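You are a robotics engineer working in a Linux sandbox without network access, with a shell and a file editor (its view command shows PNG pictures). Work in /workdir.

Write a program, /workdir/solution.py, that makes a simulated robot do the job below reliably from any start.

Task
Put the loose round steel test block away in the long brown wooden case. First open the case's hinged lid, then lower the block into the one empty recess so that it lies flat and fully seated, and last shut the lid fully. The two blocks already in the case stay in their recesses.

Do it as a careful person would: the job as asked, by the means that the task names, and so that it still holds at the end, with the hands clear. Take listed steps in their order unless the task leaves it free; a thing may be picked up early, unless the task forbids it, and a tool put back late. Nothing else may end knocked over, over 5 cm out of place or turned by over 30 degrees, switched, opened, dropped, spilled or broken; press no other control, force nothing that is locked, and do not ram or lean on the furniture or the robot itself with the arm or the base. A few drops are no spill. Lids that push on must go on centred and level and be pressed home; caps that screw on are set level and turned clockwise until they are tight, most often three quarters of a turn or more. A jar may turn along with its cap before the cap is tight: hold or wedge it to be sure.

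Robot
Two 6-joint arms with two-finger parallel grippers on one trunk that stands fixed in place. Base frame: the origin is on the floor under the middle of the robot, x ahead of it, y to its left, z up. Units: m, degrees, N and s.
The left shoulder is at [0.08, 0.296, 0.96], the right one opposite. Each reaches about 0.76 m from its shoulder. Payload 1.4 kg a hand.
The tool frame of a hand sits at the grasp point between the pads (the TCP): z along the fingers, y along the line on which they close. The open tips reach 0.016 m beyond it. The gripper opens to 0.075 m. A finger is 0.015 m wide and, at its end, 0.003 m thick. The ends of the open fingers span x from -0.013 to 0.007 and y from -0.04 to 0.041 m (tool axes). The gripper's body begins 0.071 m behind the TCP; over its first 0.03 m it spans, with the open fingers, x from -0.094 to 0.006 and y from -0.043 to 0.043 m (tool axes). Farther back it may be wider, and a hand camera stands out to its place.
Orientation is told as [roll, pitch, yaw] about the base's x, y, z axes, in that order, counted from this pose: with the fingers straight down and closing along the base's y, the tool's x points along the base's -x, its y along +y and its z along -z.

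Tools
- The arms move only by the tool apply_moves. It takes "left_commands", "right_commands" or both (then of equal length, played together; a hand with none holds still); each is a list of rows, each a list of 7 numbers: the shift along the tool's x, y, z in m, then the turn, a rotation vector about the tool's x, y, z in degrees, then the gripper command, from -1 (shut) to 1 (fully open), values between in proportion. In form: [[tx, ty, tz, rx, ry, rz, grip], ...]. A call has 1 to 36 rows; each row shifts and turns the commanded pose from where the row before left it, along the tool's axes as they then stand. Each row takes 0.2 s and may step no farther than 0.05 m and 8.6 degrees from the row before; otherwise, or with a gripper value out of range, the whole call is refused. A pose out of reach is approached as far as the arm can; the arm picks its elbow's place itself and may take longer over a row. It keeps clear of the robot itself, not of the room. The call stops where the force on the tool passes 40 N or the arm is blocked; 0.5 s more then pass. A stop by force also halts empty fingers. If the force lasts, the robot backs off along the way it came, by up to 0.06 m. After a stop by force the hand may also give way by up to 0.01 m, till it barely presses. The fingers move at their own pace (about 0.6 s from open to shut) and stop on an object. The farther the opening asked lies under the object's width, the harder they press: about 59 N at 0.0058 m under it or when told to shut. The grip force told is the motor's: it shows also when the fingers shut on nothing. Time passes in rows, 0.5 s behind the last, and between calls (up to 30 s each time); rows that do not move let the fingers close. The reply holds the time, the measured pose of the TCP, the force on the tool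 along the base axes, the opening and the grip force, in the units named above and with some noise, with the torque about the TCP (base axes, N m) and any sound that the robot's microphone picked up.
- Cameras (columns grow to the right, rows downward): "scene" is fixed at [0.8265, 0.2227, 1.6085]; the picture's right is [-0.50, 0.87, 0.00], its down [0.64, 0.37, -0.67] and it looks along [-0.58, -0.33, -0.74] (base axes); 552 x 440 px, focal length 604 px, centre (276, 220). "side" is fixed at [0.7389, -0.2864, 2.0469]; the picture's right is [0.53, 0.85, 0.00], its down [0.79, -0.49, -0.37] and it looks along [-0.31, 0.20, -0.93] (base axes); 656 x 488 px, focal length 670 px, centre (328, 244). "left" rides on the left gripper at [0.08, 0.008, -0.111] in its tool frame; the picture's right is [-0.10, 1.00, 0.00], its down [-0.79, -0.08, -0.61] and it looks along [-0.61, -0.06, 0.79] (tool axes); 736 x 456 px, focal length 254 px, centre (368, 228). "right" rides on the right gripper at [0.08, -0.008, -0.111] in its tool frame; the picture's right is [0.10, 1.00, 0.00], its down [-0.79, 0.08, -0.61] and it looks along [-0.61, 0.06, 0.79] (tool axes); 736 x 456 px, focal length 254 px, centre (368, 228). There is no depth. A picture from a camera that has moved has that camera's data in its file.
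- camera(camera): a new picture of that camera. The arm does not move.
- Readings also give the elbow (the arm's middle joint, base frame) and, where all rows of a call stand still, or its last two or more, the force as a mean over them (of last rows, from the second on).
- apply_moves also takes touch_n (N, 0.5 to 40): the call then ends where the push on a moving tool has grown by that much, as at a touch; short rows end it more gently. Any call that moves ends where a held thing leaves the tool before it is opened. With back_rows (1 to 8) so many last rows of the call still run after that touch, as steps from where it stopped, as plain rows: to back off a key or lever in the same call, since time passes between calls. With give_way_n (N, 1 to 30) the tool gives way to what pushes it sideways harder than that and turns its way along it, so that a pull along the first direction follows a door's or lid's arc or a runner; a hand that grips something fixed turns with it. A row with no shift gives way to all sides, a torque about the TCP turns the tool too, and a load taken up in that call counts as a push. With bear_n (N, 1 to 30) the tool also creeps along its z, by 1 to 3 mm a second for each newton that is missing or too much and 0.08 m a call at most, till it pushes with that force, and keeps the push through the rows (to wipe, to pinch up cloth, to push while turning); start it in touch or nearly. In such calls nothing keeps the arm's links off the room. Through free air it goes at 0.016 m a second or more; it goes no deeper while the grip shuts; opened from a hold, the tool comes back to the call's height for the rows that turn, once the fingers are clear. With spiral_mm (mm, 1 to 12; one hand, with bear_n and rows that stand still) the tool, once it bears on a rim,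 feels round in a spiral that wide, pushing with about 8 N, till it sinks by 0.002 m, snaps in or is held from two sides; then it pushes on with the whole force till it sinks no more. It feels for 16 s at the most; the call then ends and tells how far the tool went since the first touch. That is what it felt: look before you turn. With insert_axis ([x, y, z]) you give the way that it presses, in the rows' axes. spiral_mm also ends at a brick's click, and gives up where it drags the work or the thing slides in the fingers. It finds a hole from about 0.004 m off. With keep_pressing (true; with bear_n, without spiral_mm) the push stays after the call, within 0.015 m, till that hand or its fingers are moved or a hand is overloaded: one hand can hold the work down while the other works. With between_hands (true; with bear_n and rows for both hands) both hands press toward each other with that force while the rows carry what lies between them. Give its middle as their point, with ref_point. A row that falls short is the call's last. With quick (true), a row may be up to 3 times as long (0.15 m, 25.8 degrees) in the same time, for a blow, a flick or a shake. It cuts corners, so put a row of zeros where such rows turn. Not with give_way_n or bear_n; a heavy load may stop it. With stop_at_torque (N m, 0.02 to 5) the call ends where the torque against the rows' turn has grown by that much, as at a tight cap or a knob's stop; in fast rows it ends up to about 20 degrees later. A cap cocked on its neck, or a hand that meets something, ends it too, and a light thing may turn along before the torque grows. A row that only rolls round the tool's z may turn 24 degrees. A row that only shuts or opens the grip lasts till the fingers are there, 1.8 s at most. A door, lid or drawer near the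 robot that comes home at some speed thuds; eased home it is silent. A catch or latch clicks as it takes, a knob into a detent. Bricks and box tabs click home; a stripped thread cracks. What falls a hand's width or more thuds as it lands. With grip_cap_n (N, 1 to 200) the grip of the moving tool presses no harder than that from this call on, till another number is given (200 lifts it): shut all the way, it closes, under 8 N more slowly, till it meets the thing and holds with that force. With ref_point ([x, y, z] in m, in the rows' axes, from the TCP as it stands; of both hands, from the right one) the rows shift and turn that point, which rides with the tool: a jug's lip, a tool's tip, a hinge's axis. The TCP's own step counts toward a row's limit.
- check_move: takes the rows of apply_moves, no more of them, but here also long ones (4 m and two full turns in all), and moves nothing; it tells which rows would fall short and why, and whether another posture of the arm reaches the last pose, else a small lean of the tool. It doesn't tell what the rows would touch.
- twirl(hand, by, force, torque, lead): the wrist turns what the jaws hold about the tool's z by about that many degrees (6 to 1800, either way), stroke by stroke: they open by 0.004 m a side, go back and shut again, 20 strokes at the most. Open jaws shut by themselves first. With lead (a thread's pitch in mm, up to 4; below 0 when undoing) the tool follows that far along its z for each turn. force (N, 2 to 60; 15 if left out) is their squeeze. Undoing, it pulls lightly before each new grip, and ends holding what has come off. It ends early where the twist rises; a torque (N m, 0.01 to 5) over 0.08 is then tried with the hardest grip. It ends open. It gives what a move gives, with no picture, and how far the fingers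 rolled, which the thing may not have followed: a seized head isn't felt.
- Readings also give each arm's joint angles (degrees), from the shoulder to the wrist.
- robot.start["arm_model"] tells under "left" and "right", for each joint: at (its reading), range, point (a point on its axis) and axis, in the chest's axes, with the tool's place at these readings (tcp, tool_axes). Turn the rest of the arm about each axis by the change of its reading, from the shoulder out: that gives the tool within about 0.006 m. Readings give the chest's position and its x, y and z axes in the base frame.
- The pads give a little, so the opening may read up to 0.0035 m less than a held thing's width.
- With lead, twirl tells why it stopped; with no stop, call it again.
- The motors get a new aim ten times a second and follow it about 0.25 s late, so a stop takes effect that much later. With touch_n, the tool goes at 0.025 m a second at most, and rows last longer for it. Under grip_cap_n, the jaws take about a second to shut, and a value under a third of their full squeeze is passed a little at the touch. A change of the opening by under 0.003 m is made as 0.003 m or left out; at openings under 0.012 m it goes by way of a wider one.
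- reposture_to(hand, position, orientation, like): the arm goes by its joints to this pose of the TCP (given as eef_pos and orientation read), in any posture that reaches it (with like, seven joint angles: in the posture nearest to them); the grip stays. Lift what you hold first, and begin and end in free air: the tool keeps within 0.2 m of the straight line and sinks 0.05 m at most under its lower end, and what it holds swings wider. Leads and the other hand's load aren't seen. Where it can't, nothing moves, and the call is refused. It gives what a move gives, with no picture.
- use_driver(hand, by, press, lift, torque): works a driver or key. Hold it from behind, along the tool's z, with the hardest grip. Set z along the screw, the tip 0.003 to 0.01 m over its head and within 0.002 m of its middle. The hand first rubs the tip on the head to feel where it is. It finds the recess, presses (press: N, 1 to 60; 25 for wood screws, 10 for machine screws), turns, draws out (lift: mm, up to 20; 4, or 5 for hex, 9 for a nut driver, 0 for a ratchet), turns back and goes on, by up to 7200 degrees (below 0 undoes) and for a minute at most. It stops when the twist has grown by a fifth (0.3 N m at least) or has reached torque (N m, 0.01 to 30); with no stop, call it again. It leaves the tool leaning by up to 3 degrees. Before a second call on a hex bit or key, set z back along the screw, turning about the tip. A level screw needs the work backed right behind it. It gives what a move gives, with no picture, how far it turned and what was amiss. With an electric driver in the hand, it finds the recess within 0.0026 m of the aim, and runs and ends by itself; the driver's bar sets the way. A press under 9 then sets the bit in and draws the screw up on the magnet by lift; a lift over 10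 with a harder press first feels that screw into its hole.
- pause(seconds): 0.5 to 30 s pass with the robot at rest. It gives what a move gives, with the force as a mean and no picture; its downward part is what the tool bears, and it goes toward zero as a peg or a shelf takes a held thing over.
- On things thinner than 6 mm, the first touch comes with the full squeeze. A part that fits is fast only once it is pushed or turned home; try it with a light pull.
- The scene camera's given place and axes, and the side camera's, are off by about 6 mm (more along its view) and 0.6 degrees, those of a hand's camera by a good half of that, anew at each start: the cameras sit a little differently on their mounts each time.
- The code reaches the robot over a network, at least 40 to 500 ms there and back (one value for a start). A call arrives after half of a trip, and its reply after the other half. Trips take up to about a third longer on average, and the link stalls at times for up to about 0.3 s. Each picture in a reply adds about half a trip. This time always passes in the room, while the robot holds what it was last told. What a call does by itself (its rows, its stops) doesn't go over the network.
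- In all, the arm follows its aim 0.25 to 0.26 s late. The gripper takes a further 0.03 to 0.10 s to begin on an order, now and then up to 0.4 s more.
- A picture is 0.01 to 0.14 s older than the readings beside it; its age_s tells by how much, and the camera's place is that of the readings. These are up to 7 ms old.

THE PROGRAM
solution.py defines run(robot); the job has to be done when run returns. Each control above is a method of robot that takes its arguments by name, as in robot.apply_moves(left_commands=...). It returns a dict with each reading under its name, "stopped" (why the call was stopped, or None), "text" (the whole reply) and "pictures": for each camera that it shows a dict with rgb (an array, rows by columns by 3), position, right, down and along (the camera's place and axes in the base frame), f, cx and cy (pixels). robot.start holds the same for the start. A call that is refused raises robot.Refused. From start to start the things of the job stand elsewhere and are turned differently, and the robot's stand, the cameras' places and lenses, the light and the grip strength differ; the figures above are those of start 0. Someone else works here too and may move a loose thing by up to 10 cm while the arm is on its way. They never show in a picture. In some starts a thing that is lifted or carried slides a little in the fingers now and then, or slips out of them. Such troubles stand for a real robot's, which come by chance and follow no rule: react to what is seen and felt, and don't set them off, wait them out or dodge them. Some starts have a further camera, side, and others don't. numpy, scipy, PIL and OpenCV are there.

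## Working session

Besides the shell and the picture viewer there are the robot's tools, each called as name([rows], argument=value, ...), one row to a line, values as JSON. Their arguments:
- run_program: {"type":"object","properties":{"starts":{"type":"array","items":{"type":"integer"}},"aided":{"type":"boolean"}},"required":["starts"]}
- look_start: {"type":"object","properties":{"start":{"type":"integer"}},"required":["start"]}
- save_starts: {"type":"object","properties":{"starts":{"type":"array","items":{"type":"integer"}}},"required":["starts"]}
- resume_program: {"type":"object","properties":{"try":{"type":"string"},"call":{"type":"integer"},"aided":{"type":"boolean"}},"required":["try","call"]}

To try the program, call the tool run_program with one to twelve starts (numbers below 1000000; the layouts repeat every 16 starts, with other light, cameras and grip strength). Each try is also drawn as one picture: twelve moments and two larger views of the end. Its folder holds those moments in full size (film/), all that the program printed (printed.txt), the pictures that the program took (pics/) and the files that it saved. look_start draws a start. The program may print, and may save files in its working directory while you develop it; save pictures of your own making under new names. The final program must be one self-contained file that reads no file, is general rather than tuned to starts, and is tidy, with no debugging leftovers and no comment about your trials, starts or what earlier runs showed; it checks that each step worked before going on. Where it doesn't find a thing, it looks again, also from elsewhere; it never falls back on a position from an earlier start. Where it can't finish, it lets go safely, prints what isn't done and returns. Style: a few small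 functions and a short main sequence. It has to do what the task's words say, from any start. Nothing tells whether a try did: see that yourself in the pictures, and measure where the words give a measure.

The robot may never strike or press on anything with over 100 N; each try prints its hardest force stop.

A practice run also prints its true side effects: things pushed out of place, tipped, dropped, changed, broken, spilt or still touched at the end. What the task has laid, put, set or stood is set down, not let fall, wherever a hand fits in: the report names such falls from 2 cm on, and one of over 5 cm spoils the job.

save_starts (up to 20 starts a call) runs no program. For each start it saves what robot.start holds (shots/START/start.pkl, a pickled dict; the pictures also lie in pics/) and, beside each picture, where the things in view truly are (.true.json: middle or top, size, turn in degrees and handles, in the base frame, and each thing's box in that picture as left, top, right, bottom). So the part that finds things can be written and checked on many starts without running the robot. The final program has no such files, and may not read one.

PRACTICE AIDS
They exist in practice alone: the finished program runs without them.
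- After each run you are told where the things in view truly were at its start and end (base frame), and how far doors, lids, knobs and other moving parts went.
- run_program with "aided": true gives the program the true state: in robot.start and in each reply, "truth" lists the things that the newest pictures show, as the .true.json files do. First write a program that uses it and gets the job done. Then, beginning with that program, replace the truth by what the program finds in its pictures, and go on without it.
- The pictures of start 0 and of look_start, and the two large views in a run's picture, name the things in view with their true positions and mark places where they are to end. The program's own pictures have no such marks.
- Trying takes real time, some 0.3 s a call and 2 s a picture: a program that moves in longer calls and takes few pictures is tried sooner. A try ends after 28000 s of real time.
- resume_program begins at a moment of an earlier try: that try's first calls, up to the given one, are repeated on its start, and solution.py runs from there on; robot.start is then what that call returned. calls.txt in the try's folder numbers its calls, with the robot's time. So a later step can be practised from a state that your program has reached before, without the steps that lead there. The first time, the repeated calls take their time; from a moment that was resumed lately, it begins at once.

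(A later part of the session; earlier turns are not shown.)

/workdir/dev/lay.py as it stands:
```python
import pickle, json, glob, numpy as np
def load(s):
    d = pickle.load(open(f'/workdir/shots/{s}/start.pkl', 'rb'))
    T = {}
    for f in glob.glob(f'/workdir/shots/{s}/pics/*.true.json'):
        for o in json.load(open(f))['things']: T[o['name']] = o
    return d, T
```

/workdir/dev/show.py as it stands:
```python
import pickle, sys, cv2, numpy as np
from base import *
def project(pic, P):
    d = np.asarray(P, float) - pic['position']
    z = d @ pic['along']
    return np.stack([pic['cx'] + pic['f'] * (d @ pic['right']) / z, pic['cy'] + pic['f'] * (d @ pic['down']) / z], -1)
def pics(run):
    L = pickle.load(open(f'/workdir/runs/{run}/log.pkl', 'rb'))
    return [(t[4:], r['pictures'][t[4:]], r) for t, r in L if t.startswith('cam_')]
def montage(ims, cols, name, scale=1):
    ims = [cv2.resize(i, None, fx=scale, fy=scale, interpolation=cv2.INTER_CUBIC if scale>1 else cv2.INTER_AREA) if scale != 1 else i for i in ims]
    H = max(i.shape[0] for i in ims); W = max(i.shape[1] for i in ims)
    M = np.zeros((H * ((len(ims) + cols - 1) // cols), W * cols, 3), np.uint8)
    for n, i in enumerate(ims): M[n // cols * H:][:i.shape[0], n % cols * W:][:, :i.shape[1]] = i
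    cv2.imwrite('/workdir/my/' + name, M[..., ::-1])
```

```bash
cd /workdir/src; cat p6_*.py
```

```text
# ---------------------------------------------------------------- the job

class Bench:
    """The robot's arms and what is known of the things in front of them."""

    def __init__(self, robot):
        self.robot, self.arms = robot, [Arm(robot, side) for side in ('right', 'left')]
        self.tester = self.case = self.angle = self.block = None
        self.rear = np.zeros(3)  # toward the hinge; the longer, the surer
        self.recess, self.seen_inside = RECESSES[0], False
        self.seated, self.tries = False, 0  # trips to the recess so far
        self.misses = []  # places where the block seemed to be but could not be taken

    def boxes(self, arm, angle=None):
        """What the arm has to keep off; with the lid's angle, the case too."""
        boxes = [(self.tester, box) for box in TESTER] + [(np.eye(4), box) for box in TRUNK]
        boxes += [(frame(at=other.home[:3, 3]), PARKED) for other in self.arms if other is not arm]
        return boxes if angle is None else boxes + [(self.case, BASE), (self.case @ lid_frame(angle), LID)]

    def done(self):
        return self.seated and not self.angle

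    def try_other_side(self):
        """Takes the shut case to be the other way round, unless its inside has been seen."""
        if not self.seen_inside:
            self.rear = -SURE * self.case[:3, 1]

    def taken(self):
        """The recesses of the two blocks that stay."""
        return RECESSES[(RECESSES != self.recess).any(1)]

    def at_other_block(self, feet):
        return norm(feet[..., None, :] - apply(self.case, self.taken()), axis=-1).min(-1) < 0.035

    def spots(self, step, margin):
        """Places on the free part of the bench, at least `margin` from its edges and the tester."""
        xs, ys = np.arange(margin - 0.19, 0.25, step), np.arange(margin - 0.65, -margin, step)
        return apply(self.tester, grid(xs, ys, [BENCH]))


def travel(bench, arm, goal):
    """Takes the hand to the goal by a free way."""
    route, ease = plan_route(arm, goal, bench.boxes(arm, bench.angle))
    if ease.min() < min(ease[0], ease[-1], ROOMY) - 0.25:
        arm.mishaps += 1
        raise Trouble(f'no free way for the {arm.side} arm')
    arm.drive(arm.joints_for(route[1:]), 0.03)
    arm.check_at(goal, 0.04)


def set_down(arm):
    """Lowers the block till it sinks no more, and lets go."""
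    start, heights = arm.tool(), [np.inf] * 4 + [0.0]
    while heights[-5] - heights[-1] > 0.004:
        arm.drive(arm.joints_for(raised(start, heights[-1] - 0.005)[None]), 0.003)
        heights.append((arm.tool() - start)[2, 3])
    arm.open(RELEASE)


def draw_in(arm):
    """Parks an arm before the bench is known: first toward its shoulder, then round."""
    now, home = arm.joints(arm.read), arm.joints(arm.home)
    arm.sweep(np.r_[now[0], home[1:5], now[5]])
    arm.sweep(home)


def withdraw(bench):
    """Lets go, lifts the hands clear and parks them."""
    for arm in bench.arms:
        if arm.holds_block():
            set_down(arm)
        if arm.grip < 0:
            arm.open(0.05)
        if bench.tester is None:
            draw_in(arm)
        elif norm((arm.read - arm.home)[:3, 3]) > 0.06:
            arm.move(raised(arm.tool(), np.clip(BENCH + 0.08 - arm.tool()[2, 3], 0.025, HOVER)), within=0.009)
            arm.drive(arm.joints_for(plan_route(arm, arm.home, bench.boxes(arm, bench.angle))[0][1:]), 0.03)
        arm.forget()


def look_from(bench, place):
    """A view of the bench from a hand that is held at that place."""
    goal = frame(turn(y=-20) @ DOWN, place)
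    arm = max(bench.arms, key=lambda arm: arm.ease(goal, bench.boxes(arm)))
    travel(bench, arm, goal)
    view = arm.look()
    withdraw(bench)
    return view


def locate_case(bench, views):
    """Finds the case, its hinge's side and its lid's angle; returns the rating and the views, aligned on the case."""
    case, angle, score, views = find_case(views)
    if score < 0.4:
        return 0.0, views
    bench.rear = case[:3, 1] * (SURE if angle else case[:3, 1] @ bench.rear + right_way_round(views, case))
    bench.case = case if case[:3, 1] @ bench.rear > 0 else case @ ABOUT
    if bench.angle is None or abs(bench.angle - angle) > 16:
        bench.angle = angle
    if angle == OPEN and not bench.seen_inside:
        bench.recess, bench.seen_inside = find_recess(views, bench.case), True
    return min(score + 0.15, 0.6 + norm(bench.rear)), views


def locate_block(bench, views):
    """Finds the loose block on the bench, or in the case once it has been carried there; returns the rating."""
    feet = bench.spots(0.002, 0.005)
    in_case = box_distance(bench.case, BASE, feet) < 0.01
    feet[in_case] += bench.recess * UP
    doubt = 1.0 * (bench.at_other_block(feet) if bench.tries else in_case)
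    for miss in bench.misses:
        doubt += 0.08 * (norm(feet - miss, axis=1) < 0.02)
    block, score = find_block(views, feet, doubt)
    if score > (0.62 if bench.angle and not bench.tries else 0.45):
        bench.block = block
    elif bench.misses:
        bench.block = None
    return score


def locate(bench, views):
    """Finds the case and, unless it is seated, the block; returns the poorer of their ratings."""
    score, views = locate_case(bench, views)
    return min(score, locate_block(bench, views)) if score and not bench.seated else score


def survey(bench):
    """Looks over the bench with the fixed cameras, and with the hands' cameras where a doubt is left."""
    names = [name for name in bench.robot.start['pictures'] if name not in ('left', 'right')]
    views = [view_of(bench.robot.camera(camera=name)['pictures'][name]) for name in names]
    if bench.tester is None:
        bench.tester = find_tester(views, [arm.look() for arm in bench.arms])
    score = locate(bench, views)
    for place in VANTAGES:
        if score < 0.72:
            views.append(look_from(bench, place))
            score = locate(bench, views)
    if score == 0:
        raise Trouble('the case is not to be seen')


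def sight_case(bench, arm, slack, lid_near=None):
    """Corrects the arm by the case's outline in its camera; given a rough angle, it also tells where the lid rests."""
    view, fits = arm.look(), []
    for angle in [bench.angle] if lid_near is None else [rest for rest in RESTS if abs(rest - lid_near) < 60]:
        seen, share = fit(view, woodiness(view), partial(case_outline, angle), bench.case, slack, arm.screens())
        favour = 0.1 if angle == lid_near else 0.06 * (angle in (0, OPEN))  # from behind, near angles look alike
        fits.append((share + favour, angle, seen))
    share, angle, seen = max(fits, key=lambda item: item[0])
    if share < 0.55:
        raise Trouble('the case does not show as expected')
    bench.angle = angle
    arm.correct(bench.case, seen)
    return view._replace(pose=bench.case @ inv(seen) @ view.pose)


def sight_block(view, arm, guess, slack, least):
    """The block's pose in the hand's picture, if at least that share of its rim shows."""
    seen, share = fit(view, np.log(colours(view)) / 0.1, block_outline, guess, slack, arm.screens())
    if share < least:
        raise Trouble('the block does not show as expected')
    return seen


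def inspect(bench, arm):
    """Measures where the block lies in the case, and whether it is seated."""
    view, recess = sight_case(bench, arm, ROUGH), apply(bench.case, bench.recess)
    eye = view.pose[:3, 3] - THICK * UP
    foot = apply(sight_block(view, arm, bench.block, 1.5 * FINE, 0.5), THICK * UP) - THICK * UP
    if foot[2] < bench.block[2, 3] + 0.004:
        foot = eye + (foot - eye) * (bench.block[2, 3] - eye[2]) / (foot - eye)[2]
    if bench.at_other_block(foot):
        raise Trouble('that is one of the blocks that stay')
    bench.block, bench.seated = frame(at=foot), norm(foot - recess) < min(0.003 + 0.001 * bench.tries, 0.008)


def grip_tab(bench, arm, stations):
    """Closes in on the lid's tab by sight and pinches it by its ends; returns the joints' sag in free air."""
    hover, near, on_tab = (bench.case @ pinch(*station)[0] for station in stations[:3])
    arm.open(0.05)
    travel(bench, arm, hover)
    view = sight_case(bench, arm, ROUGH, bench.angle)
    if abs(bench.angle - stations[0, 0]) > 2:
        raise Trouble('the lid does not stand as expected')
    arm.move(near, within=0.001)
    free_sag = arm.sag()
    for _ in range(2):
        sight_case(bench, arm, FINE)
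        arm.move(on_tab, within=0.001)
    arm.open(0, force=14)
    if abs(arm.width - TAB_WIDTH) > 0.005:
        if brass(view, bench.case, ON_TAB) < 0.15:
            bench.try_other_side()
        raise Trouble("the fingers missed the lid's tab")
    return free_sag


def swing_lid(bench, end):
    """Carries the lid round to that angle by its tab and looks where it has come to rest."""
    plans = [(*plan_swing(bench, arm, end), arm) for arm in bench.arms]
    _, stations, ease, arm = min(plans, key=lambda plan: plan[0])
    if ease < -0.2:
        bench.try_other_side()
        raise Trouble("no arm can work the lid's tab")
    free_sag = grip_tab(bench, arm, stations)
    try:
        arm.drive(arm.joints_for(bench.case @ arc(stations[2:-2])), 0.012, free_sag)
    finally:
        arm.open(0.045)
        _, behind, above = apply(inv(bench.case) @ arm.tool(), TIP) - HINGE
        sight_case(bench, arm, FINE, np.degrees(np.arctan2(above, -behind)))
    for station in stations[-2:]:
        arm.move(bench.case @ pinch(*station)[0], within=0.01)
    bench.misses.clear()
    if bench.angle and not end:  # the block may be propping the lid up
        bench.seated = False


def pick_up(bench, arm, grasp):
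    """Closes in on the block by sight, grips it by its rim and lifts it; a block that is seated is left as it is."""
    arm.open(SPAN)
    travel(bench, arm, raised(grasp, HOVER))
    guess = bench.block
    bench.misses.append(guess[:3, 3])
    if box_distance(bench.case, BASE, guess[:3, 3]) < RADIUS:
        inspect(bench, arm)
        if bench.seated:
            return
        grasp = bench.block @ inv(guess) @ grasp
        arm.move(raised(grasp, 0.025))
        sight_case(bench, arm, FINE)
    else:
        arm.correct(guess, sight_block(arm.look(), arm, guess, ROUGH, max(0.9 - 0.1 * len(bench.misses), 0.6)))
        arm.move(raised(grasp, 0.025))
        arm.correct(guess, sight_block(arm.look(), arm, guess, FINE, 0.6))
    arm.move(grasp)
    arm.check_at(grasp, 0.005)
    arm.open(0)
    if not arm.holds_block():
        raise Trouble('the fingers missed the block')
    bench.misses.clear()
    arm.move(raised(grasp, LIFT), within=0.01)


def carry_block(bench, way):
    """Carries the block as planned; one that is put into the recess is checked there."""
    arm, to_recess = way.arm, box_distance(bench.case, BASE, way.goal) < 0
    pick_up(bench, arm, way.pick)
    if bench.seated:
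        return
    bench.tries += to_recess
    try:
        travel(bench, arm, raised(way.place, LIFT))
        for height, slack in ((0.018, ROUGH), (0.003, FINE), (0.002, FINE)) if to_recess else ():
            sight_case(bench, arm, slack)
            arm.move(raised(way.place, height), within=0.001)
    except Trouble:
        if arm.holds_block():
            travel(bench, arm, raised(way.pick, LIFT))
        raise
    if to_recess:
        arm.open(RELEASE)
    else:
        set_down(arm)
    arm.move(raised(way.place, HOVER), within=0.02)
    bench.block = frame(at=way.goal)
    if to_recess:
        inspect(bench, arm)


def advance(bench):
    """Takes the next step that the state of the case and the block calls for."""
    if bench.seated:
        return swing_lid(bench, 0)
    if 0 < bench.angle < OPEN:
        return swing_lid(bench, OPEN)
    if bench.block is None:  # the lid may be hiding it
        return swing_lid(bench, 0 if bench.angle else OPEN)
    way = plan_carry(bench, OPEN)
    if way.ease < 0.15 and box_distance(bench.case, BASE, bench.block[:3, 3]) > RADIUS:
        clear_of_lid = plan_carry(bench, 0)
        if clear_of_lid.ease > way.ease + 0.1:
            return swing_lid(bench, 0) if bench.angle else carry_block(bench, clear_of_lid)
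    if not bench.angle:
        return swing_lid(bench, OPEN)
    if way.ease < -0.1:
        bench.misses.append(bench.block[:3, 3])
        raise Trouble('no arm can take the block')
    return carry_block(bench, way)


def run(robot):
    bench = Bench(robot)
    for _ in range(24):
        try:
            withdraw(bench)
            survey(bench)
            if bench.done():
                return
            advance(bench)
        except (Trouble, robot.Refused) as trouble:
            print('Trying again:', trouble)
    with suppress(Trouble, robot.Refused):
        withdraw(bench)
    if not bench.done():
        print('Not done:', 'shutting the lid' if bench.seated else 'seating the block and shutting the lid on it')
```

```bash
cd /workdir/src; cat new_rest.py; echo ------; cat t_insp.py; echo -----; cat hook4.py; echo ------; cat build.sh; echo -----; cat dbg.py
```

```text
def resting(bench, feet):
    """The block's poses over those places: as low as the bench, the case and the other blocks under it allow."""
    under = np.concatenate([ring(radius, 0, 24) for radius in np.linspace(0.002, 0.03, 8)])
    points, floor = feet[:, None] + under, bench.recess[2]
    wall = box_distance(bench.case, WALLS, points)
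    ground = np.select([bench.at_other_block(points), wall > 0.003, wall > -0.003], [floor + THICK, 0, BASE[1, 2]], floor)
    tilts = turn(*grid(*[np.linspace(-30, 30, 25)] * 2).T)
    heights = (ground[:, None] - tilts[:, 2] @ under.T).max(-1)
    return frame(tilts[heights.argmin(1)], vector(*feet.T[:2], BENCH + heights.min(1)))
Bench.at_other_block = lambda self, feet: norm((feet[..., None, :] - apply(self.case, self.taken()))[..., :2], axis=-1).min(-1) < RADIUS
def new_fit(bench, view, screens, slack, reach=6):
    image = np.log(colours(view)) / 0.1
    nearby = bench.block[:3, 3] + grid(*[np.linspace(-0.024, 0.024, 13)] * 2, [0])
    flat = nearby[box_distance(bench.case, WALLS, nearby) < 0.003 - RADIUS] * [1, 1, 0] + (BENCH + bench.recess[2]) * UP
    return max((snap(view, image, block_outline, T, slack, screens, np.zeros(6), reach) for T in [*resting(bench, nearby), *frame(at=flat)]), key=lambda f: f[1])
------
exec(open('common.py').read()); exec(open('new_rest.py').read())
from multiprocessing import Pool
cv2.setNumThreads(1)
D=pickle.load(open('/workdir/my/insp.pkl','rb')); d0=load(0)[0]
bench=Bench(type('R',(),{'start':d0})); SL=np.array(eval(sys.argv[1])); RE=float(sys.argv[2])
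def job(d):
    view=View(np.float32(d['rgb']),*d['view'][1:]); bench.case,bench.block=d['case'],d['guess']
    T,s=new_fit(bench,view,d['screens'],SL,RE)
    eye=view.pose[:3,3]-THICK*UP; foot=apply(d['T'],THICK*UP)-THICK*UP
    if foot[2]<d['guess'][2,3]+.004: foot=eye+(foot-eye)*(d['guess'][2,3]-eye[2])/(foot-eye)[2]
    o,n=(apply(inv(d['case']),p)*1000-[0,0,7] for p in (foot,T[:3,3]))
    return d['name'],o,d['share'],n,s,np.degrees(np.arccos(T[2,2])),T
t=time.time()
with Pool(2) as p: R=p.map(job,D)
print('t each',(time.time()-t)*2/len(D)); E=np.array([norm(r[1]-r[3]) for r in R]); print('median diff',np.median(E),np.percentile(E,75),'shares',np.median([r[2] for r in R]),np.median([r[4] for r in R]),min(r[4] for r in R))
ims=[]
for d,r,e in zip(D,R,E):
    if e>2.5:
        print(r[0],'old',r[1],'%.2f'%r[2],'new',r[3],'%.2f tilt %.0f'%(r[4],r[5]))
        view=View(np.float32(d['rgb']),*d['view'][1:]); im=overlay(view,block_outline,r[6],d['screens'],k=2); c=project(view,r[6][:3,3])*2
        im=cv2.getRectSubPix(im,(320,240),tuple(map(float,c))); cv2.putText(im,r[0][9:],(3,18),0,.6,(255,255,0),2); ims.append(im)
montage(ims,5,'insp.png')
-----

_cb, _dropped = carry_block, []
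DROPS = {(569, -37): (0, -40), (492, -15): (40, 0), (582, 173): (0, -58), (602, -68): (-45, -25), (578, -47): (70, -10), (550, -14): (-20, -22), (576, 32): (-60, -52), (555, 15): (22, 0)}
def carry_block(bench, way):
    if _dropped or box_distance(bench.case, BASE, way.goal) > 0: return _cb(bench, way)
    _dropped.append(1); arm = way.arm
    key = min(DROPS, key=lambda k: norm(bench.case[:2, 3] * 1000 - k)); off = np.r_[DROPS[key], 0] / 1000
    try: pick_up(bench, arm, way.pick)
    except Trouble: _dropped.clear(); raise
    bench.tries += 1
    goal = frame(at=bench.case[:3, :3] @ off) @ raised(way.place, LIFT)
    travel(bench, arm, goal); sight_case(bench, arm, ROUGH); arm.move(goal)
    arm.open(SPAN); print('DROP', DROPS[key])
    raise Trouble('dropped')
------
cd /workdir/src; cat p[0-9]_*.py dbg.py > ../solution.py; [ "$1" = noside ] && sed -i 's/^NOSIDE = False/NOSIDE = True/' ../solution.py; python3 -m pyflakes ../solution.py 2>/dev/null; python3 -c "import sys; sys.path.insert(0,'/workdir'); import solution"
-----


import pickle
LOG = []
NOSIDE = False
class Spy:
    def __init__(self, robot):
        self._r = robot; self.start = robot.start; self.Refused = robot.Refused; self.last = robot.start
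        if NOSIDE: self.start['pictures'].pop('side', None)
        LOG.append(('start', robot.start))
    def __getattr__(self, name):
        def call(**k):
            r = getattr(self._r, name)(**k)
            if name == 'camera':
                r['reading'] = self.last; LOG.append(('cam_' + k['camera'], r))
            else:
                self.last = r; r['args'] = k; LOG.append((name, r))
                extra = [l for l in r['text'].split('\n') if not l.startswith(('time', 'left_', 'right_', 'chest')) and 'joints allow' not in l]
                if extra or r['stopped']: note('   !!', r['time'], r['stopped'], extra)
            return r
        return call
def note(*a):
    LOG.append(('note', ' '.join(str(x) for x in a)))
_fit = fit
def fit(view, image, shape, guess, slack, screens=()):
    T, share = _fit(view, image, shape, guess, slack, screens)
    if len(screens):
        eye = apply(inv(T), view.pose[:3, 3]); E = shape(eye, [apply(inv(T), p) for p in screens])
        p = apply(view.pose, [0, -0.01, 0.15])
        LOG.append(('fit', dict(kind='case' if image.ndim == 2 else 'block', share=share, n=len(E), ang=getattr(shape, 'args', [None])[0], px=project(view, apply(T, E[:, 0])) if len(E) else np.zeros((0, 2)),
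                    d=(apply(T @ inv(guess), p) - p) * 1000 if image.ndim == 2 else (T - guess)[:3, 3] * 1000, r=rotvec(T @ inv(guess)), T=T, guess=guess, view=tuple(view._replace(rgb=None)), screens=screens, slack=slack)))
    return T, share
def _wrap(name, show):
    f = globals()[name]
    def g(*a, **k):
        r = f(*a, **k); note(name, *show(a, r)); return r
    globals()[name] = g
def _xy(T): return np.r_[T[:2, 3] * 1000, rotvec(T)[2]].round(1)
_wrap('find_tester', lambda a, r: (_xy(r),))
_wrap('find_case', lambda a, r: (_xy(r[0]), r[1], round(float(r[2]), 2)))
_wrap('right_way_round', lambda a, r: (len(a[0]), round(float(r), 2)))
_wrap('find_block', lambda a, r: (_xy(r[0]), round(float(r[1]), 2)))
_wrap('plan_route', lambda a, r: (a[0].side, np.round([r[1][0], r[1].min(), r[1][-1]], 2)))
_wrap('plan_carry', lambda a, r: (r.arm.side, round(r.ease, 2), r.goal * 1000, 'tilt', round(np.degrees(np.arccos(-r.pick[2, 2])))))
_wrap('plan_swing', lambda a, r: (a[1].side, round(r[0], 2), round(r[2], 2)))
def neighbours(bench, arm, view):
    out = []
    for rec in bench.taken():
        g = frame(at=apply(bench.case, rec)); T, s = _fit(view, np.log(colours(view)) / 0.1, block_outline, g, FINE, arm.screens())
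        eye = view.pose[:3, 3] - THICK * UP; foot = apply(T, THICK * UP) - THICK * UP
        foot = eye + (foot - eye) * (g[2, 3] - eye[2]) / (foot - eye)[2]
        out.append(f'{norm(foot - g[:3, 3]) * 1000:.0f}' + '?' * int(s < 0.65))
    note('nb', *out)
_sc, _insp, _LAST = sight_case, inspect, [None]
def sight_case(bench, arm, slack, lid_near=None):
    _LAST[0] = _sc(bench, arm, slack, lid_near)
    if lid_near is not None and slack is FINE: note('lid', bench.angle)
    return _LAST[0]
def inspect(bench, arm):
    _insp(bench, arm)
    note('seated', bench.seated, (bench.block[:3, 3] - apply(bench.case, bench.recess)) @ bench.case[:3, :3] * 1000); neighbours(bench, arm, _LAST[0])
_print = print
def print(*a):
    _print(*a)
    if a[0] == 'Trying again:': note('TROUBLE', a[1])
_move, _open = Arm.move, Arm.open
def move(self, goal, *a, **k):
    n = len(LOG); _move(self, goal, *a, **k)
    note('  move', len(LOG) - n, 'err', (apply(self.tool(), PAD) - apply(goal, PAD)) * 1000, rotvec(self.tool() @ inv(goal)), 'F', self.robot.last[self.side + '_ft_force'])
def open_(self, *a, **k):
    _open(self, *a, **k); note('  grip', self.width, self.robot.last[self.side + '_grasp_force'])
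Arm.move, Arm.open = move, open_
_run = run
def run(robot):
    np.set_printoptions(suppress=True, precision=1, linewidth=200)
    spy = Spy(robot)
    try: _run(spy)
    finally:
        print('t', spy.last['time']); pickle.dump(LOG, open('log.pkl', 'wb'))
```

```bash
cd /workdir/src; cat common.py; cat brief.py; cat rep.py; ls /workdir /workdir/runs | head -60; ls /workdir/runs/034* | head -20; nproc
```

```text
import sys, time, glob, pickle; sys.path.insert(0,'/workdir/dev')
for f in sorted(glob.glob('/workdir/src/p[0-9]_*.py')): exec(compile(open(f).read(), f, 'exec'))
from lay import load
from show import montage, pics
np.set_printoptions(suppress=True, linewidth=250, precision=1)
def truth(s):
    d,T=load(s); c=T['test block case']; case=on_bench(*c['centre'][:2],c['yaw']); b=np.r_[T['middle range test block']['centre'][:2],0.8]
    T0=load(s%16)[1]
    tester=on_bench(*T0['load lever']['pivot'][:2],0,0) if 'load lever' in T0 else on_bench(0.825,0.195,-45,0)
    return d,case,b,tester
def diff(A,B):
    return np.r_[(A[:2,3]-B[:2,3])*1000, rotvec(A@inv(B))[2]]
def readpose(r,side): return frame(turn(*r[side+'_orientation'])@DOWN, np.array(r[side+'_eef_pos']))
def overlay(view,shape,T,screens=(),k=2,col=(255,0,0),im=None):
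    if im is None: im=cv2.resize(np.uint8(view.rgb),None,fx=k,fy=k,interpolation=cv2.INTER_CUBIC)
    E=shape(apply(inv(T),view.pose[:3,3]),[apply(inv(T),p) for p in screens])
    for p in (project(view,apply(T,E[:,0]))+0.5)*k:
        if np.abs(p).max()<5000: cv2.circle(im,tuple(np.int32(p)),1,col,-1)
    return im
import sys,re,glob; from rep import *
for run in sorted(glob.glob(f'/workdir/runs/{sys.argv[1]}_start*'),key=lambda p:int(p.split('start')[1])):
    out=[]; n=-1; best={}; L=log(run.split('/')[-1]); carry=None
    for k,r in L:
        if k.startswith('cam_'): n+=1
        if k=='fit': best[n,r['kind']]=max(best.get((n,r['kind']),0),r['share'])
    n=-1
    for k,r in L:
        if k.startswith('cam_'): n+=1
        if k=='fit' and r['share']==best[n,r['kind']] and r['share']<(0.62 if r['kind']=='case' else 0.75): out.append(f"#{n}{r['kind'][0]}{r['share']:.2f}")
        if k!='note': continue
        if r.startswith('seated'): out.append(f'#{n} '+re.sub(r'\s+',' ',r[7:]).replace(' 0. ]',']'))
        elif r.startswith('nb'): out[-1]+=' '+r
        elif r.startswith('lid') and r[4:] not in ('0.0','105.0'): out.append(r)
        elif r.startswith('TROUBLE'): out.append(f'#{n} T:'+('LEFT' if 'left the tool' in r else r[8:34]))
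        elif r.startswith('plan_carry'):
            w=r.split(); c=f'{w[1][0]}{w[2]}t{w[-1]}'+(' relay' if '800.' in r.split(']')[0][-6:] else '')
            if (c!=carry and (float(w[2])<0.7 or 'relay' in c)) or carry is None: out.append(c)
            carry=c
        elif r.startswith('plan_swing') and 'S' in sys.argv: out.append(r[11:])
        elif r.startswith("find_block") and 0.33<float(r.split()[-1])<0.72: out.append('blk'+r.split()[-1])
        elif r.startswith('right_way') and n<6: out.append('w'+r.split()[-1])
        elif '!!' in r: out+= [f'#{n}{w}' for w in ('stretched','leant','force') if w in r]+['~']*('thud' in r)
    s=int(run.split('start')[1]); print(f'{s}({s%16}):',' | '.join(out))
import sys,glob,pickle,cv2,numpy as np
from collections import namedtuple
sys.path.insert(0,'/workdir/dev')
from show import montage
View = namedtuple('View', 'rgb pose focal centre')
class U(pickle.Unpickler):
    def find_class(s,m,n): return View if n=='View' else super().find_class(m,n)
def log(run):
    run=sorted(glob.glob(f'/workdir/runs/*{run}'))[-1]
    return U(open(run+'/log.pkl','rb')).load()
if __name__=='__main__':
  np.set_printoptions(suppress=True,precision=1,linewidth=200)
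  L=log(sys.argv[1]); ims=[]; n=0; quiet='q' in sys.argv[2:]
  best={}; m=-1
  for k,r in L:
    m+=k.startswith('cam_')
    if k=='fit': best[m,r['kind']]=max(best.get((m,r['kind']),0),r['share'])
  for k,r in L:
    if k=='note' and not (quiet and r.startswith('  move')): print(r)
    elif k.startswith('cam_'): ims.append(r['pictures'][k[4:]]['rgb'].copy()); cv2.putText(ims[-1],str(len(ims)-1),(5,30),0,1,(255,255,0),2)
    elif k=='fit' and ims and r['share']==best[len(ims)-1,r['kind']]:
        print(f" fit#{len(ims)-1} {r['kind']} {r['share']:.2f} n{r['n']} a{r.get('ang')}",r['d'],r['r'])
        for p in r['px']:
            if np.abs(p).max()<5000: cv2.circle(ims[-1],tuple(np.int32(p+.5)),1,(255,0,0) if r['kind']=='case' else (0,0,255),-1)
  sel=[int(a) for a in sys.argv[2:] if a.isdigit()]
  montage([ims[i] for i in sel] if sel else ims,min(len(sel),3) if sel else 5,'rep.png',(1 if len(sel)<7 else .66) if sel else 0.5)
/workdir:
bak
dev
my
pics
runs
shots
solution.py
src
start0

/workdir/runs:
002_start1
003_start7
004_start7
005_start7
006_start2
007_start7
008_start1
008_start8
011_start11
011_start3
012_start1
013_start1
014_start1
015_start1
016_start1
016_start10
016_start2
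016_start5
017_start1
017_start7
018_start0
018_start10
018_start13
018_start14
018_start2
018_start3
018_start4
018_start5
018_start7
018_start9
019_start0
019_start10
019_start13
019_start14
019_start2
019_start3
019_start5
019_start7
020_start1
020_start10
020_start11
020_start12
020_start15
020_start4
020_start6
020_start8
020_start9
021_start10
/workdir/runs/034_start641:
calls.txt
film
film.png
log.pkl
pics
printed.txt
solution.py

/workdir/runs/034_start643:
calls.txt
film
film.png
log.pkl
pics
printed.txt
solution.py

/workdir/runs/034_start644:
calls.txt
2
```

```bash
cd /workdir/src; cp ../solution.py /tmp/sol_keep.py; time python3 t_insp.py "[.003,.003,.0003,.4,.4,.4]" 5; cmp ../solution.py /tmp/sol_keep.py
```

```text
t each 3.6258997917175293
median diff 0.5789486294506543 1.9949363489623506 shares 0.8541666865348816 0.84375 0.5743237
026_start413#16 old [ 61.6 -20.6  14.8] 0.67 new [ 64.  -16.4  12.1] 0.75 tilt 0
026_start413#22 old [-95.1  16.    0. ] 0.54 new [-100.4    6.8   12. ] 0.57 tilt 0
034_start641#15 old [ -0.1 -34.5   0. ] 0.63 new [  2.7 -39.2   8.8] 0.83 tilt 15
034_start643#15 old [33.5  3.4  0. ] 0.65 new [37.4  2.8  9.7] 0.82 tilt 19
034_start644#16 old [-11.3 -66.4  -0. ] 0.52 new [ -3.9 -56.3   5.6] 0.82 tilt 24
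034_start646#18 old [-20.3 -54.    2.2] 0.69 new [-33.6 -60.    4.1] 0.82 tilt 20
034_start646#22 old [-29.7 -79.7  -7. ] 0.70 new [-32.8 -59.9   4.5] 0.75 tilt 22
034_start646#27 old [ 7.1  5.6 11.7] 0.72 new [10.3 15.9  4.7] 0.81 tilt 9
034_start646#30 old [16.2 -4.4  0. ] 0.76 new [13.  15.7  5.1] 0.83 tilt 9
034_start646#36 old [17.5 -7.2  0. ] 0.77 new [12.2 16.   4.8] 0.83 tilt 9
034_start646#106 old [-88.9 -33.5  11.5] 0.69 new [-88.6 -21.   12.1] 0.70 tilt 0
034_start648#72 old [ 60.6 -22.2  15. ] 0.66 new [ 71.  -13.3  11.8] 0.83 tilt 0
034_start648#85 old [-88.1 -22.5  11.6] 0.65 new [-98.3  -4.3  12. ] 0.64 tilt 0
034_start652#19 old [-16.4 -25.1   0. ] 0.54 new [-14.6 -25.6   5.8] 0.90 tilt 11
real	2m10.749s
user	3m38.892s
sys	0m7.704s
```

View /workdir/my/insp.png

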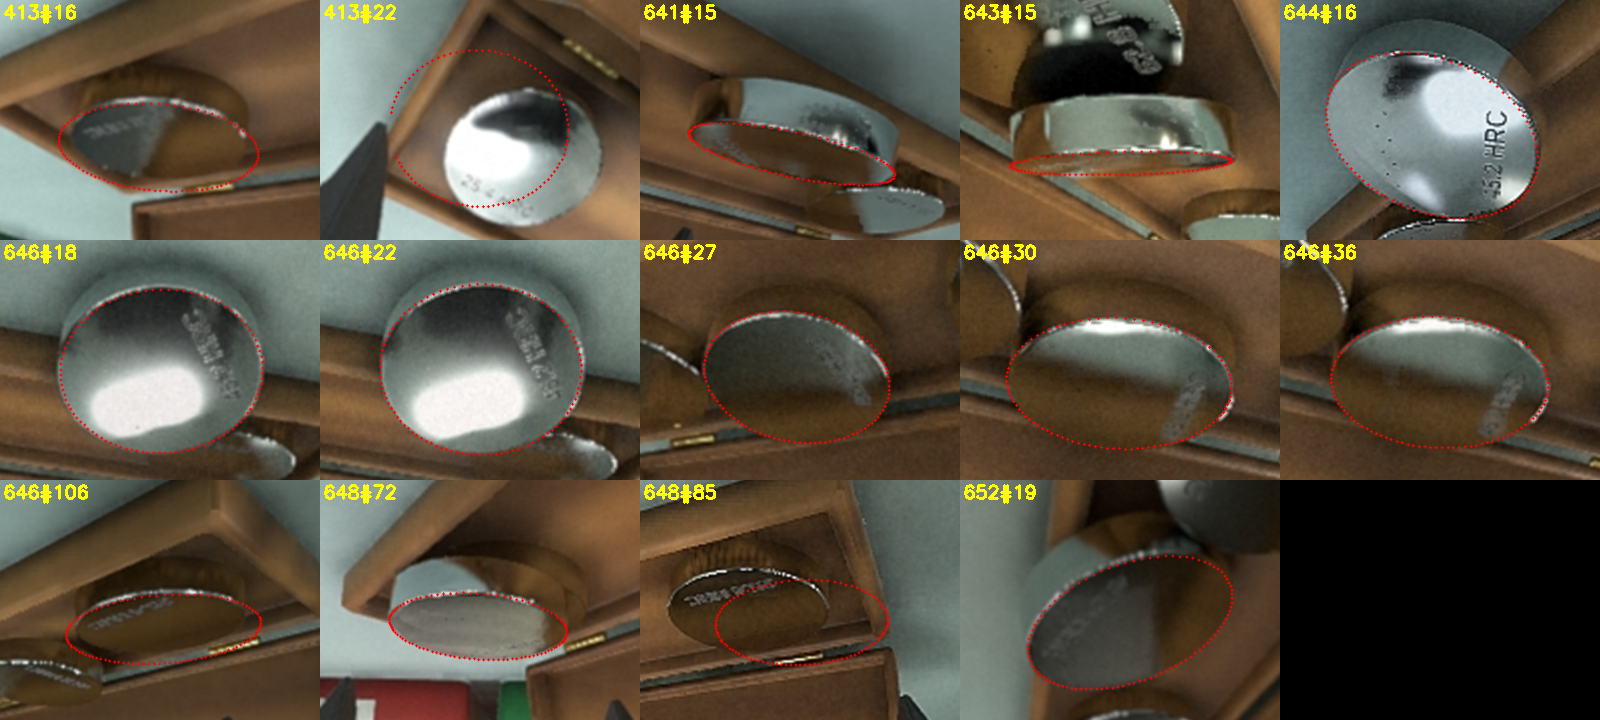

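```bash
cd /workdir/src; cat t_slips.py; python3 t_slips.py 2>&1 | tail -50; cat ../runs/034_start646/printed.txt | cut -c1-150; cat ../runs/034_start648/printed.txt | cut -c1-150
```

```text
exec(open('common.py').read())
from rep import U
import os,re
seen=set()
for run in [r for r in sorted(glob.glob('/workdir/runs/*_start*')) if os.path.exists(r+'/log.pkl') and int(r.split('/')[-1][:3])>=14]:
    s=int(run.split('start')[1]); L=U(open(run+'/log.pkl','rb')).load(); d,case,b,tester=truth(s%16); prev=None; t0=None
    for k,r in L:
        if k!='apply_moves': continue
        side='left' if 'left_commands' in r['args'] else 'right'
        held=abs(r[side+'_grip_width']-0.063)<0.005 and r['args'][side+'_commands'][-1][6]<0
        if held and t0 is None: t0=r['time']; p0=np.array(r[side+'_eef_pos'])
        if r['stopped'] and 'left the tool' in r['stopped'] and t0 is not None:
            p=apply(readpose(r,side),PAD)
            print(run[14:],'row',re.search(r'row (\d+)',r['stopped'])[1],'of',len(r['args'][side+'_commands']),'dt %.1f'%(r['time']-t0),'moved %.0f'%(norm(p[:2]-p0[:2])*1000),'in case',np.int32(apply(inv(case),p)*1000),'from',np.int32(apply(inv(case),p0)[:2]*1000))
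        if not held: t0=None
019_start0 row 7 of 28 dt 7.2 moved 106 in case [ 54 236 142] from [  4 329]
020_start4 row 6 of 6 dt 2.6 moved 8 in case [  18 -243   58] from [  16 -252]
020_start6 row 6 of 28 dt 6.9 moved 10 in case [ 5 10 95] from [-1  3]
020_start8 row 3 of 3 dt 4.0 moved 19 in case [-200  -40   70] from [-206  -59]
021_start26 row 1 of 29 dt 5.9 moved 15 in case [ -2 205  71] from [-18 205]
022_start97 row 21 of 25 dt 9.0 moved 160 in case [-21 -17  81] from [ -29 -177]
024_start326 row 3 of 3 dt 4.5 moved 18 in case [-215  -32   68] from [-224  -48]
026_start413 row 5 of 30 dt 6.7 moved 7 in case [-63 181 136] from [-58 176]
026_start413 row 6 of 6 dt 2.5 moved 6 in case [-61 173  48] from [-67 173]
027_start417 row 7 of 25 dt 6.7 moved 70 in case [-136 -157   81] from [-134 -227]
027_start429 row 3 of 3 dt 3.9 moved 20 in case [ -9 135  78] from [-26 146]
027_start429 row 1 of 25 dt 5.6 moved 13 in case [17 81 77] from [ 7 90]
028_start454 row 6 of 28 dt 6.5 moved 32 in case [-167   29   94] from [-197   40]
030_start494 row 11 of 25 dt 7.1 moved 99 in case [  21 -121   64] from [  79 -201]
034_start652 row 8 of 8 dt 3.3 moved 8 in case [ -87 -161   55] from [ -92 -166]
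Trying again: stopped in row 4 (right hand): the held thing left the tool; the commanded pose is now the measured one
Trying again: the block does not show as expected
DROP (-45, -25)
Trying again: dropped
Trying again: the right hand did not get there
Trying again: the right hand did not get there
Trying again: no arm can take the block
Trying again: the right hand did not get there
Trying again: no arm can take the block
Trying again: no arm can take the block
Trying again: no arm can take the block
Trying again: the right hand did not get there
Trying again: the right hand did not get there
Trying again: the right hand did not get there
Trying again: no arm can take the block
Trying again: no arm can take the block
Trying again: no arm can take the block
Trying again: no arm can take the block
Trying again: no arm can take the block
Trying again: no arm can take the block
Trying again: no arm can take the block
Trying again: no arm can take the block
Trying again: no arm can take the block
Trying again: the fingers missed the block
Not done: seating the block and shutting the lid on it
t 1251.3
DROP (70, -10)
Trying again: dropped
Trying again: the right hand did not get there
Trying again: the right hand did not get there
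Trying again: the fingers missed the block
Trying again: the right hand did not get there
Trying again: the right hand did not get there
Trying again: no arm can take the block
Trying again: the block does not show as expected
Trying again: no arm can take the block
Trying again: no arm can take the block
Trying again: no arm can take the block
Trying again: no arm can take the block
Trying again: that is one of the blocks that stay
Trying again: no arm can take the block
Trying again: no arm can take the block
Trying again: that is one of the blocks that stay
Trying again: stopped in row 4 (right hand): the held thing left the tool; the commanded pose is now the measured one
Trying again: the fingers missed the lid's tab
Trying again: stopped in row 6 (right hand): the held thing left the tool; the commanded pose is now the measured one
Trying again: stopped in row 6 (right hand): the held thing left the tool; the commanded pose is now the measured one
Trying again: the right hand did not get there
Not done: seating the block and shutting the lid on it
t 1689.0
```

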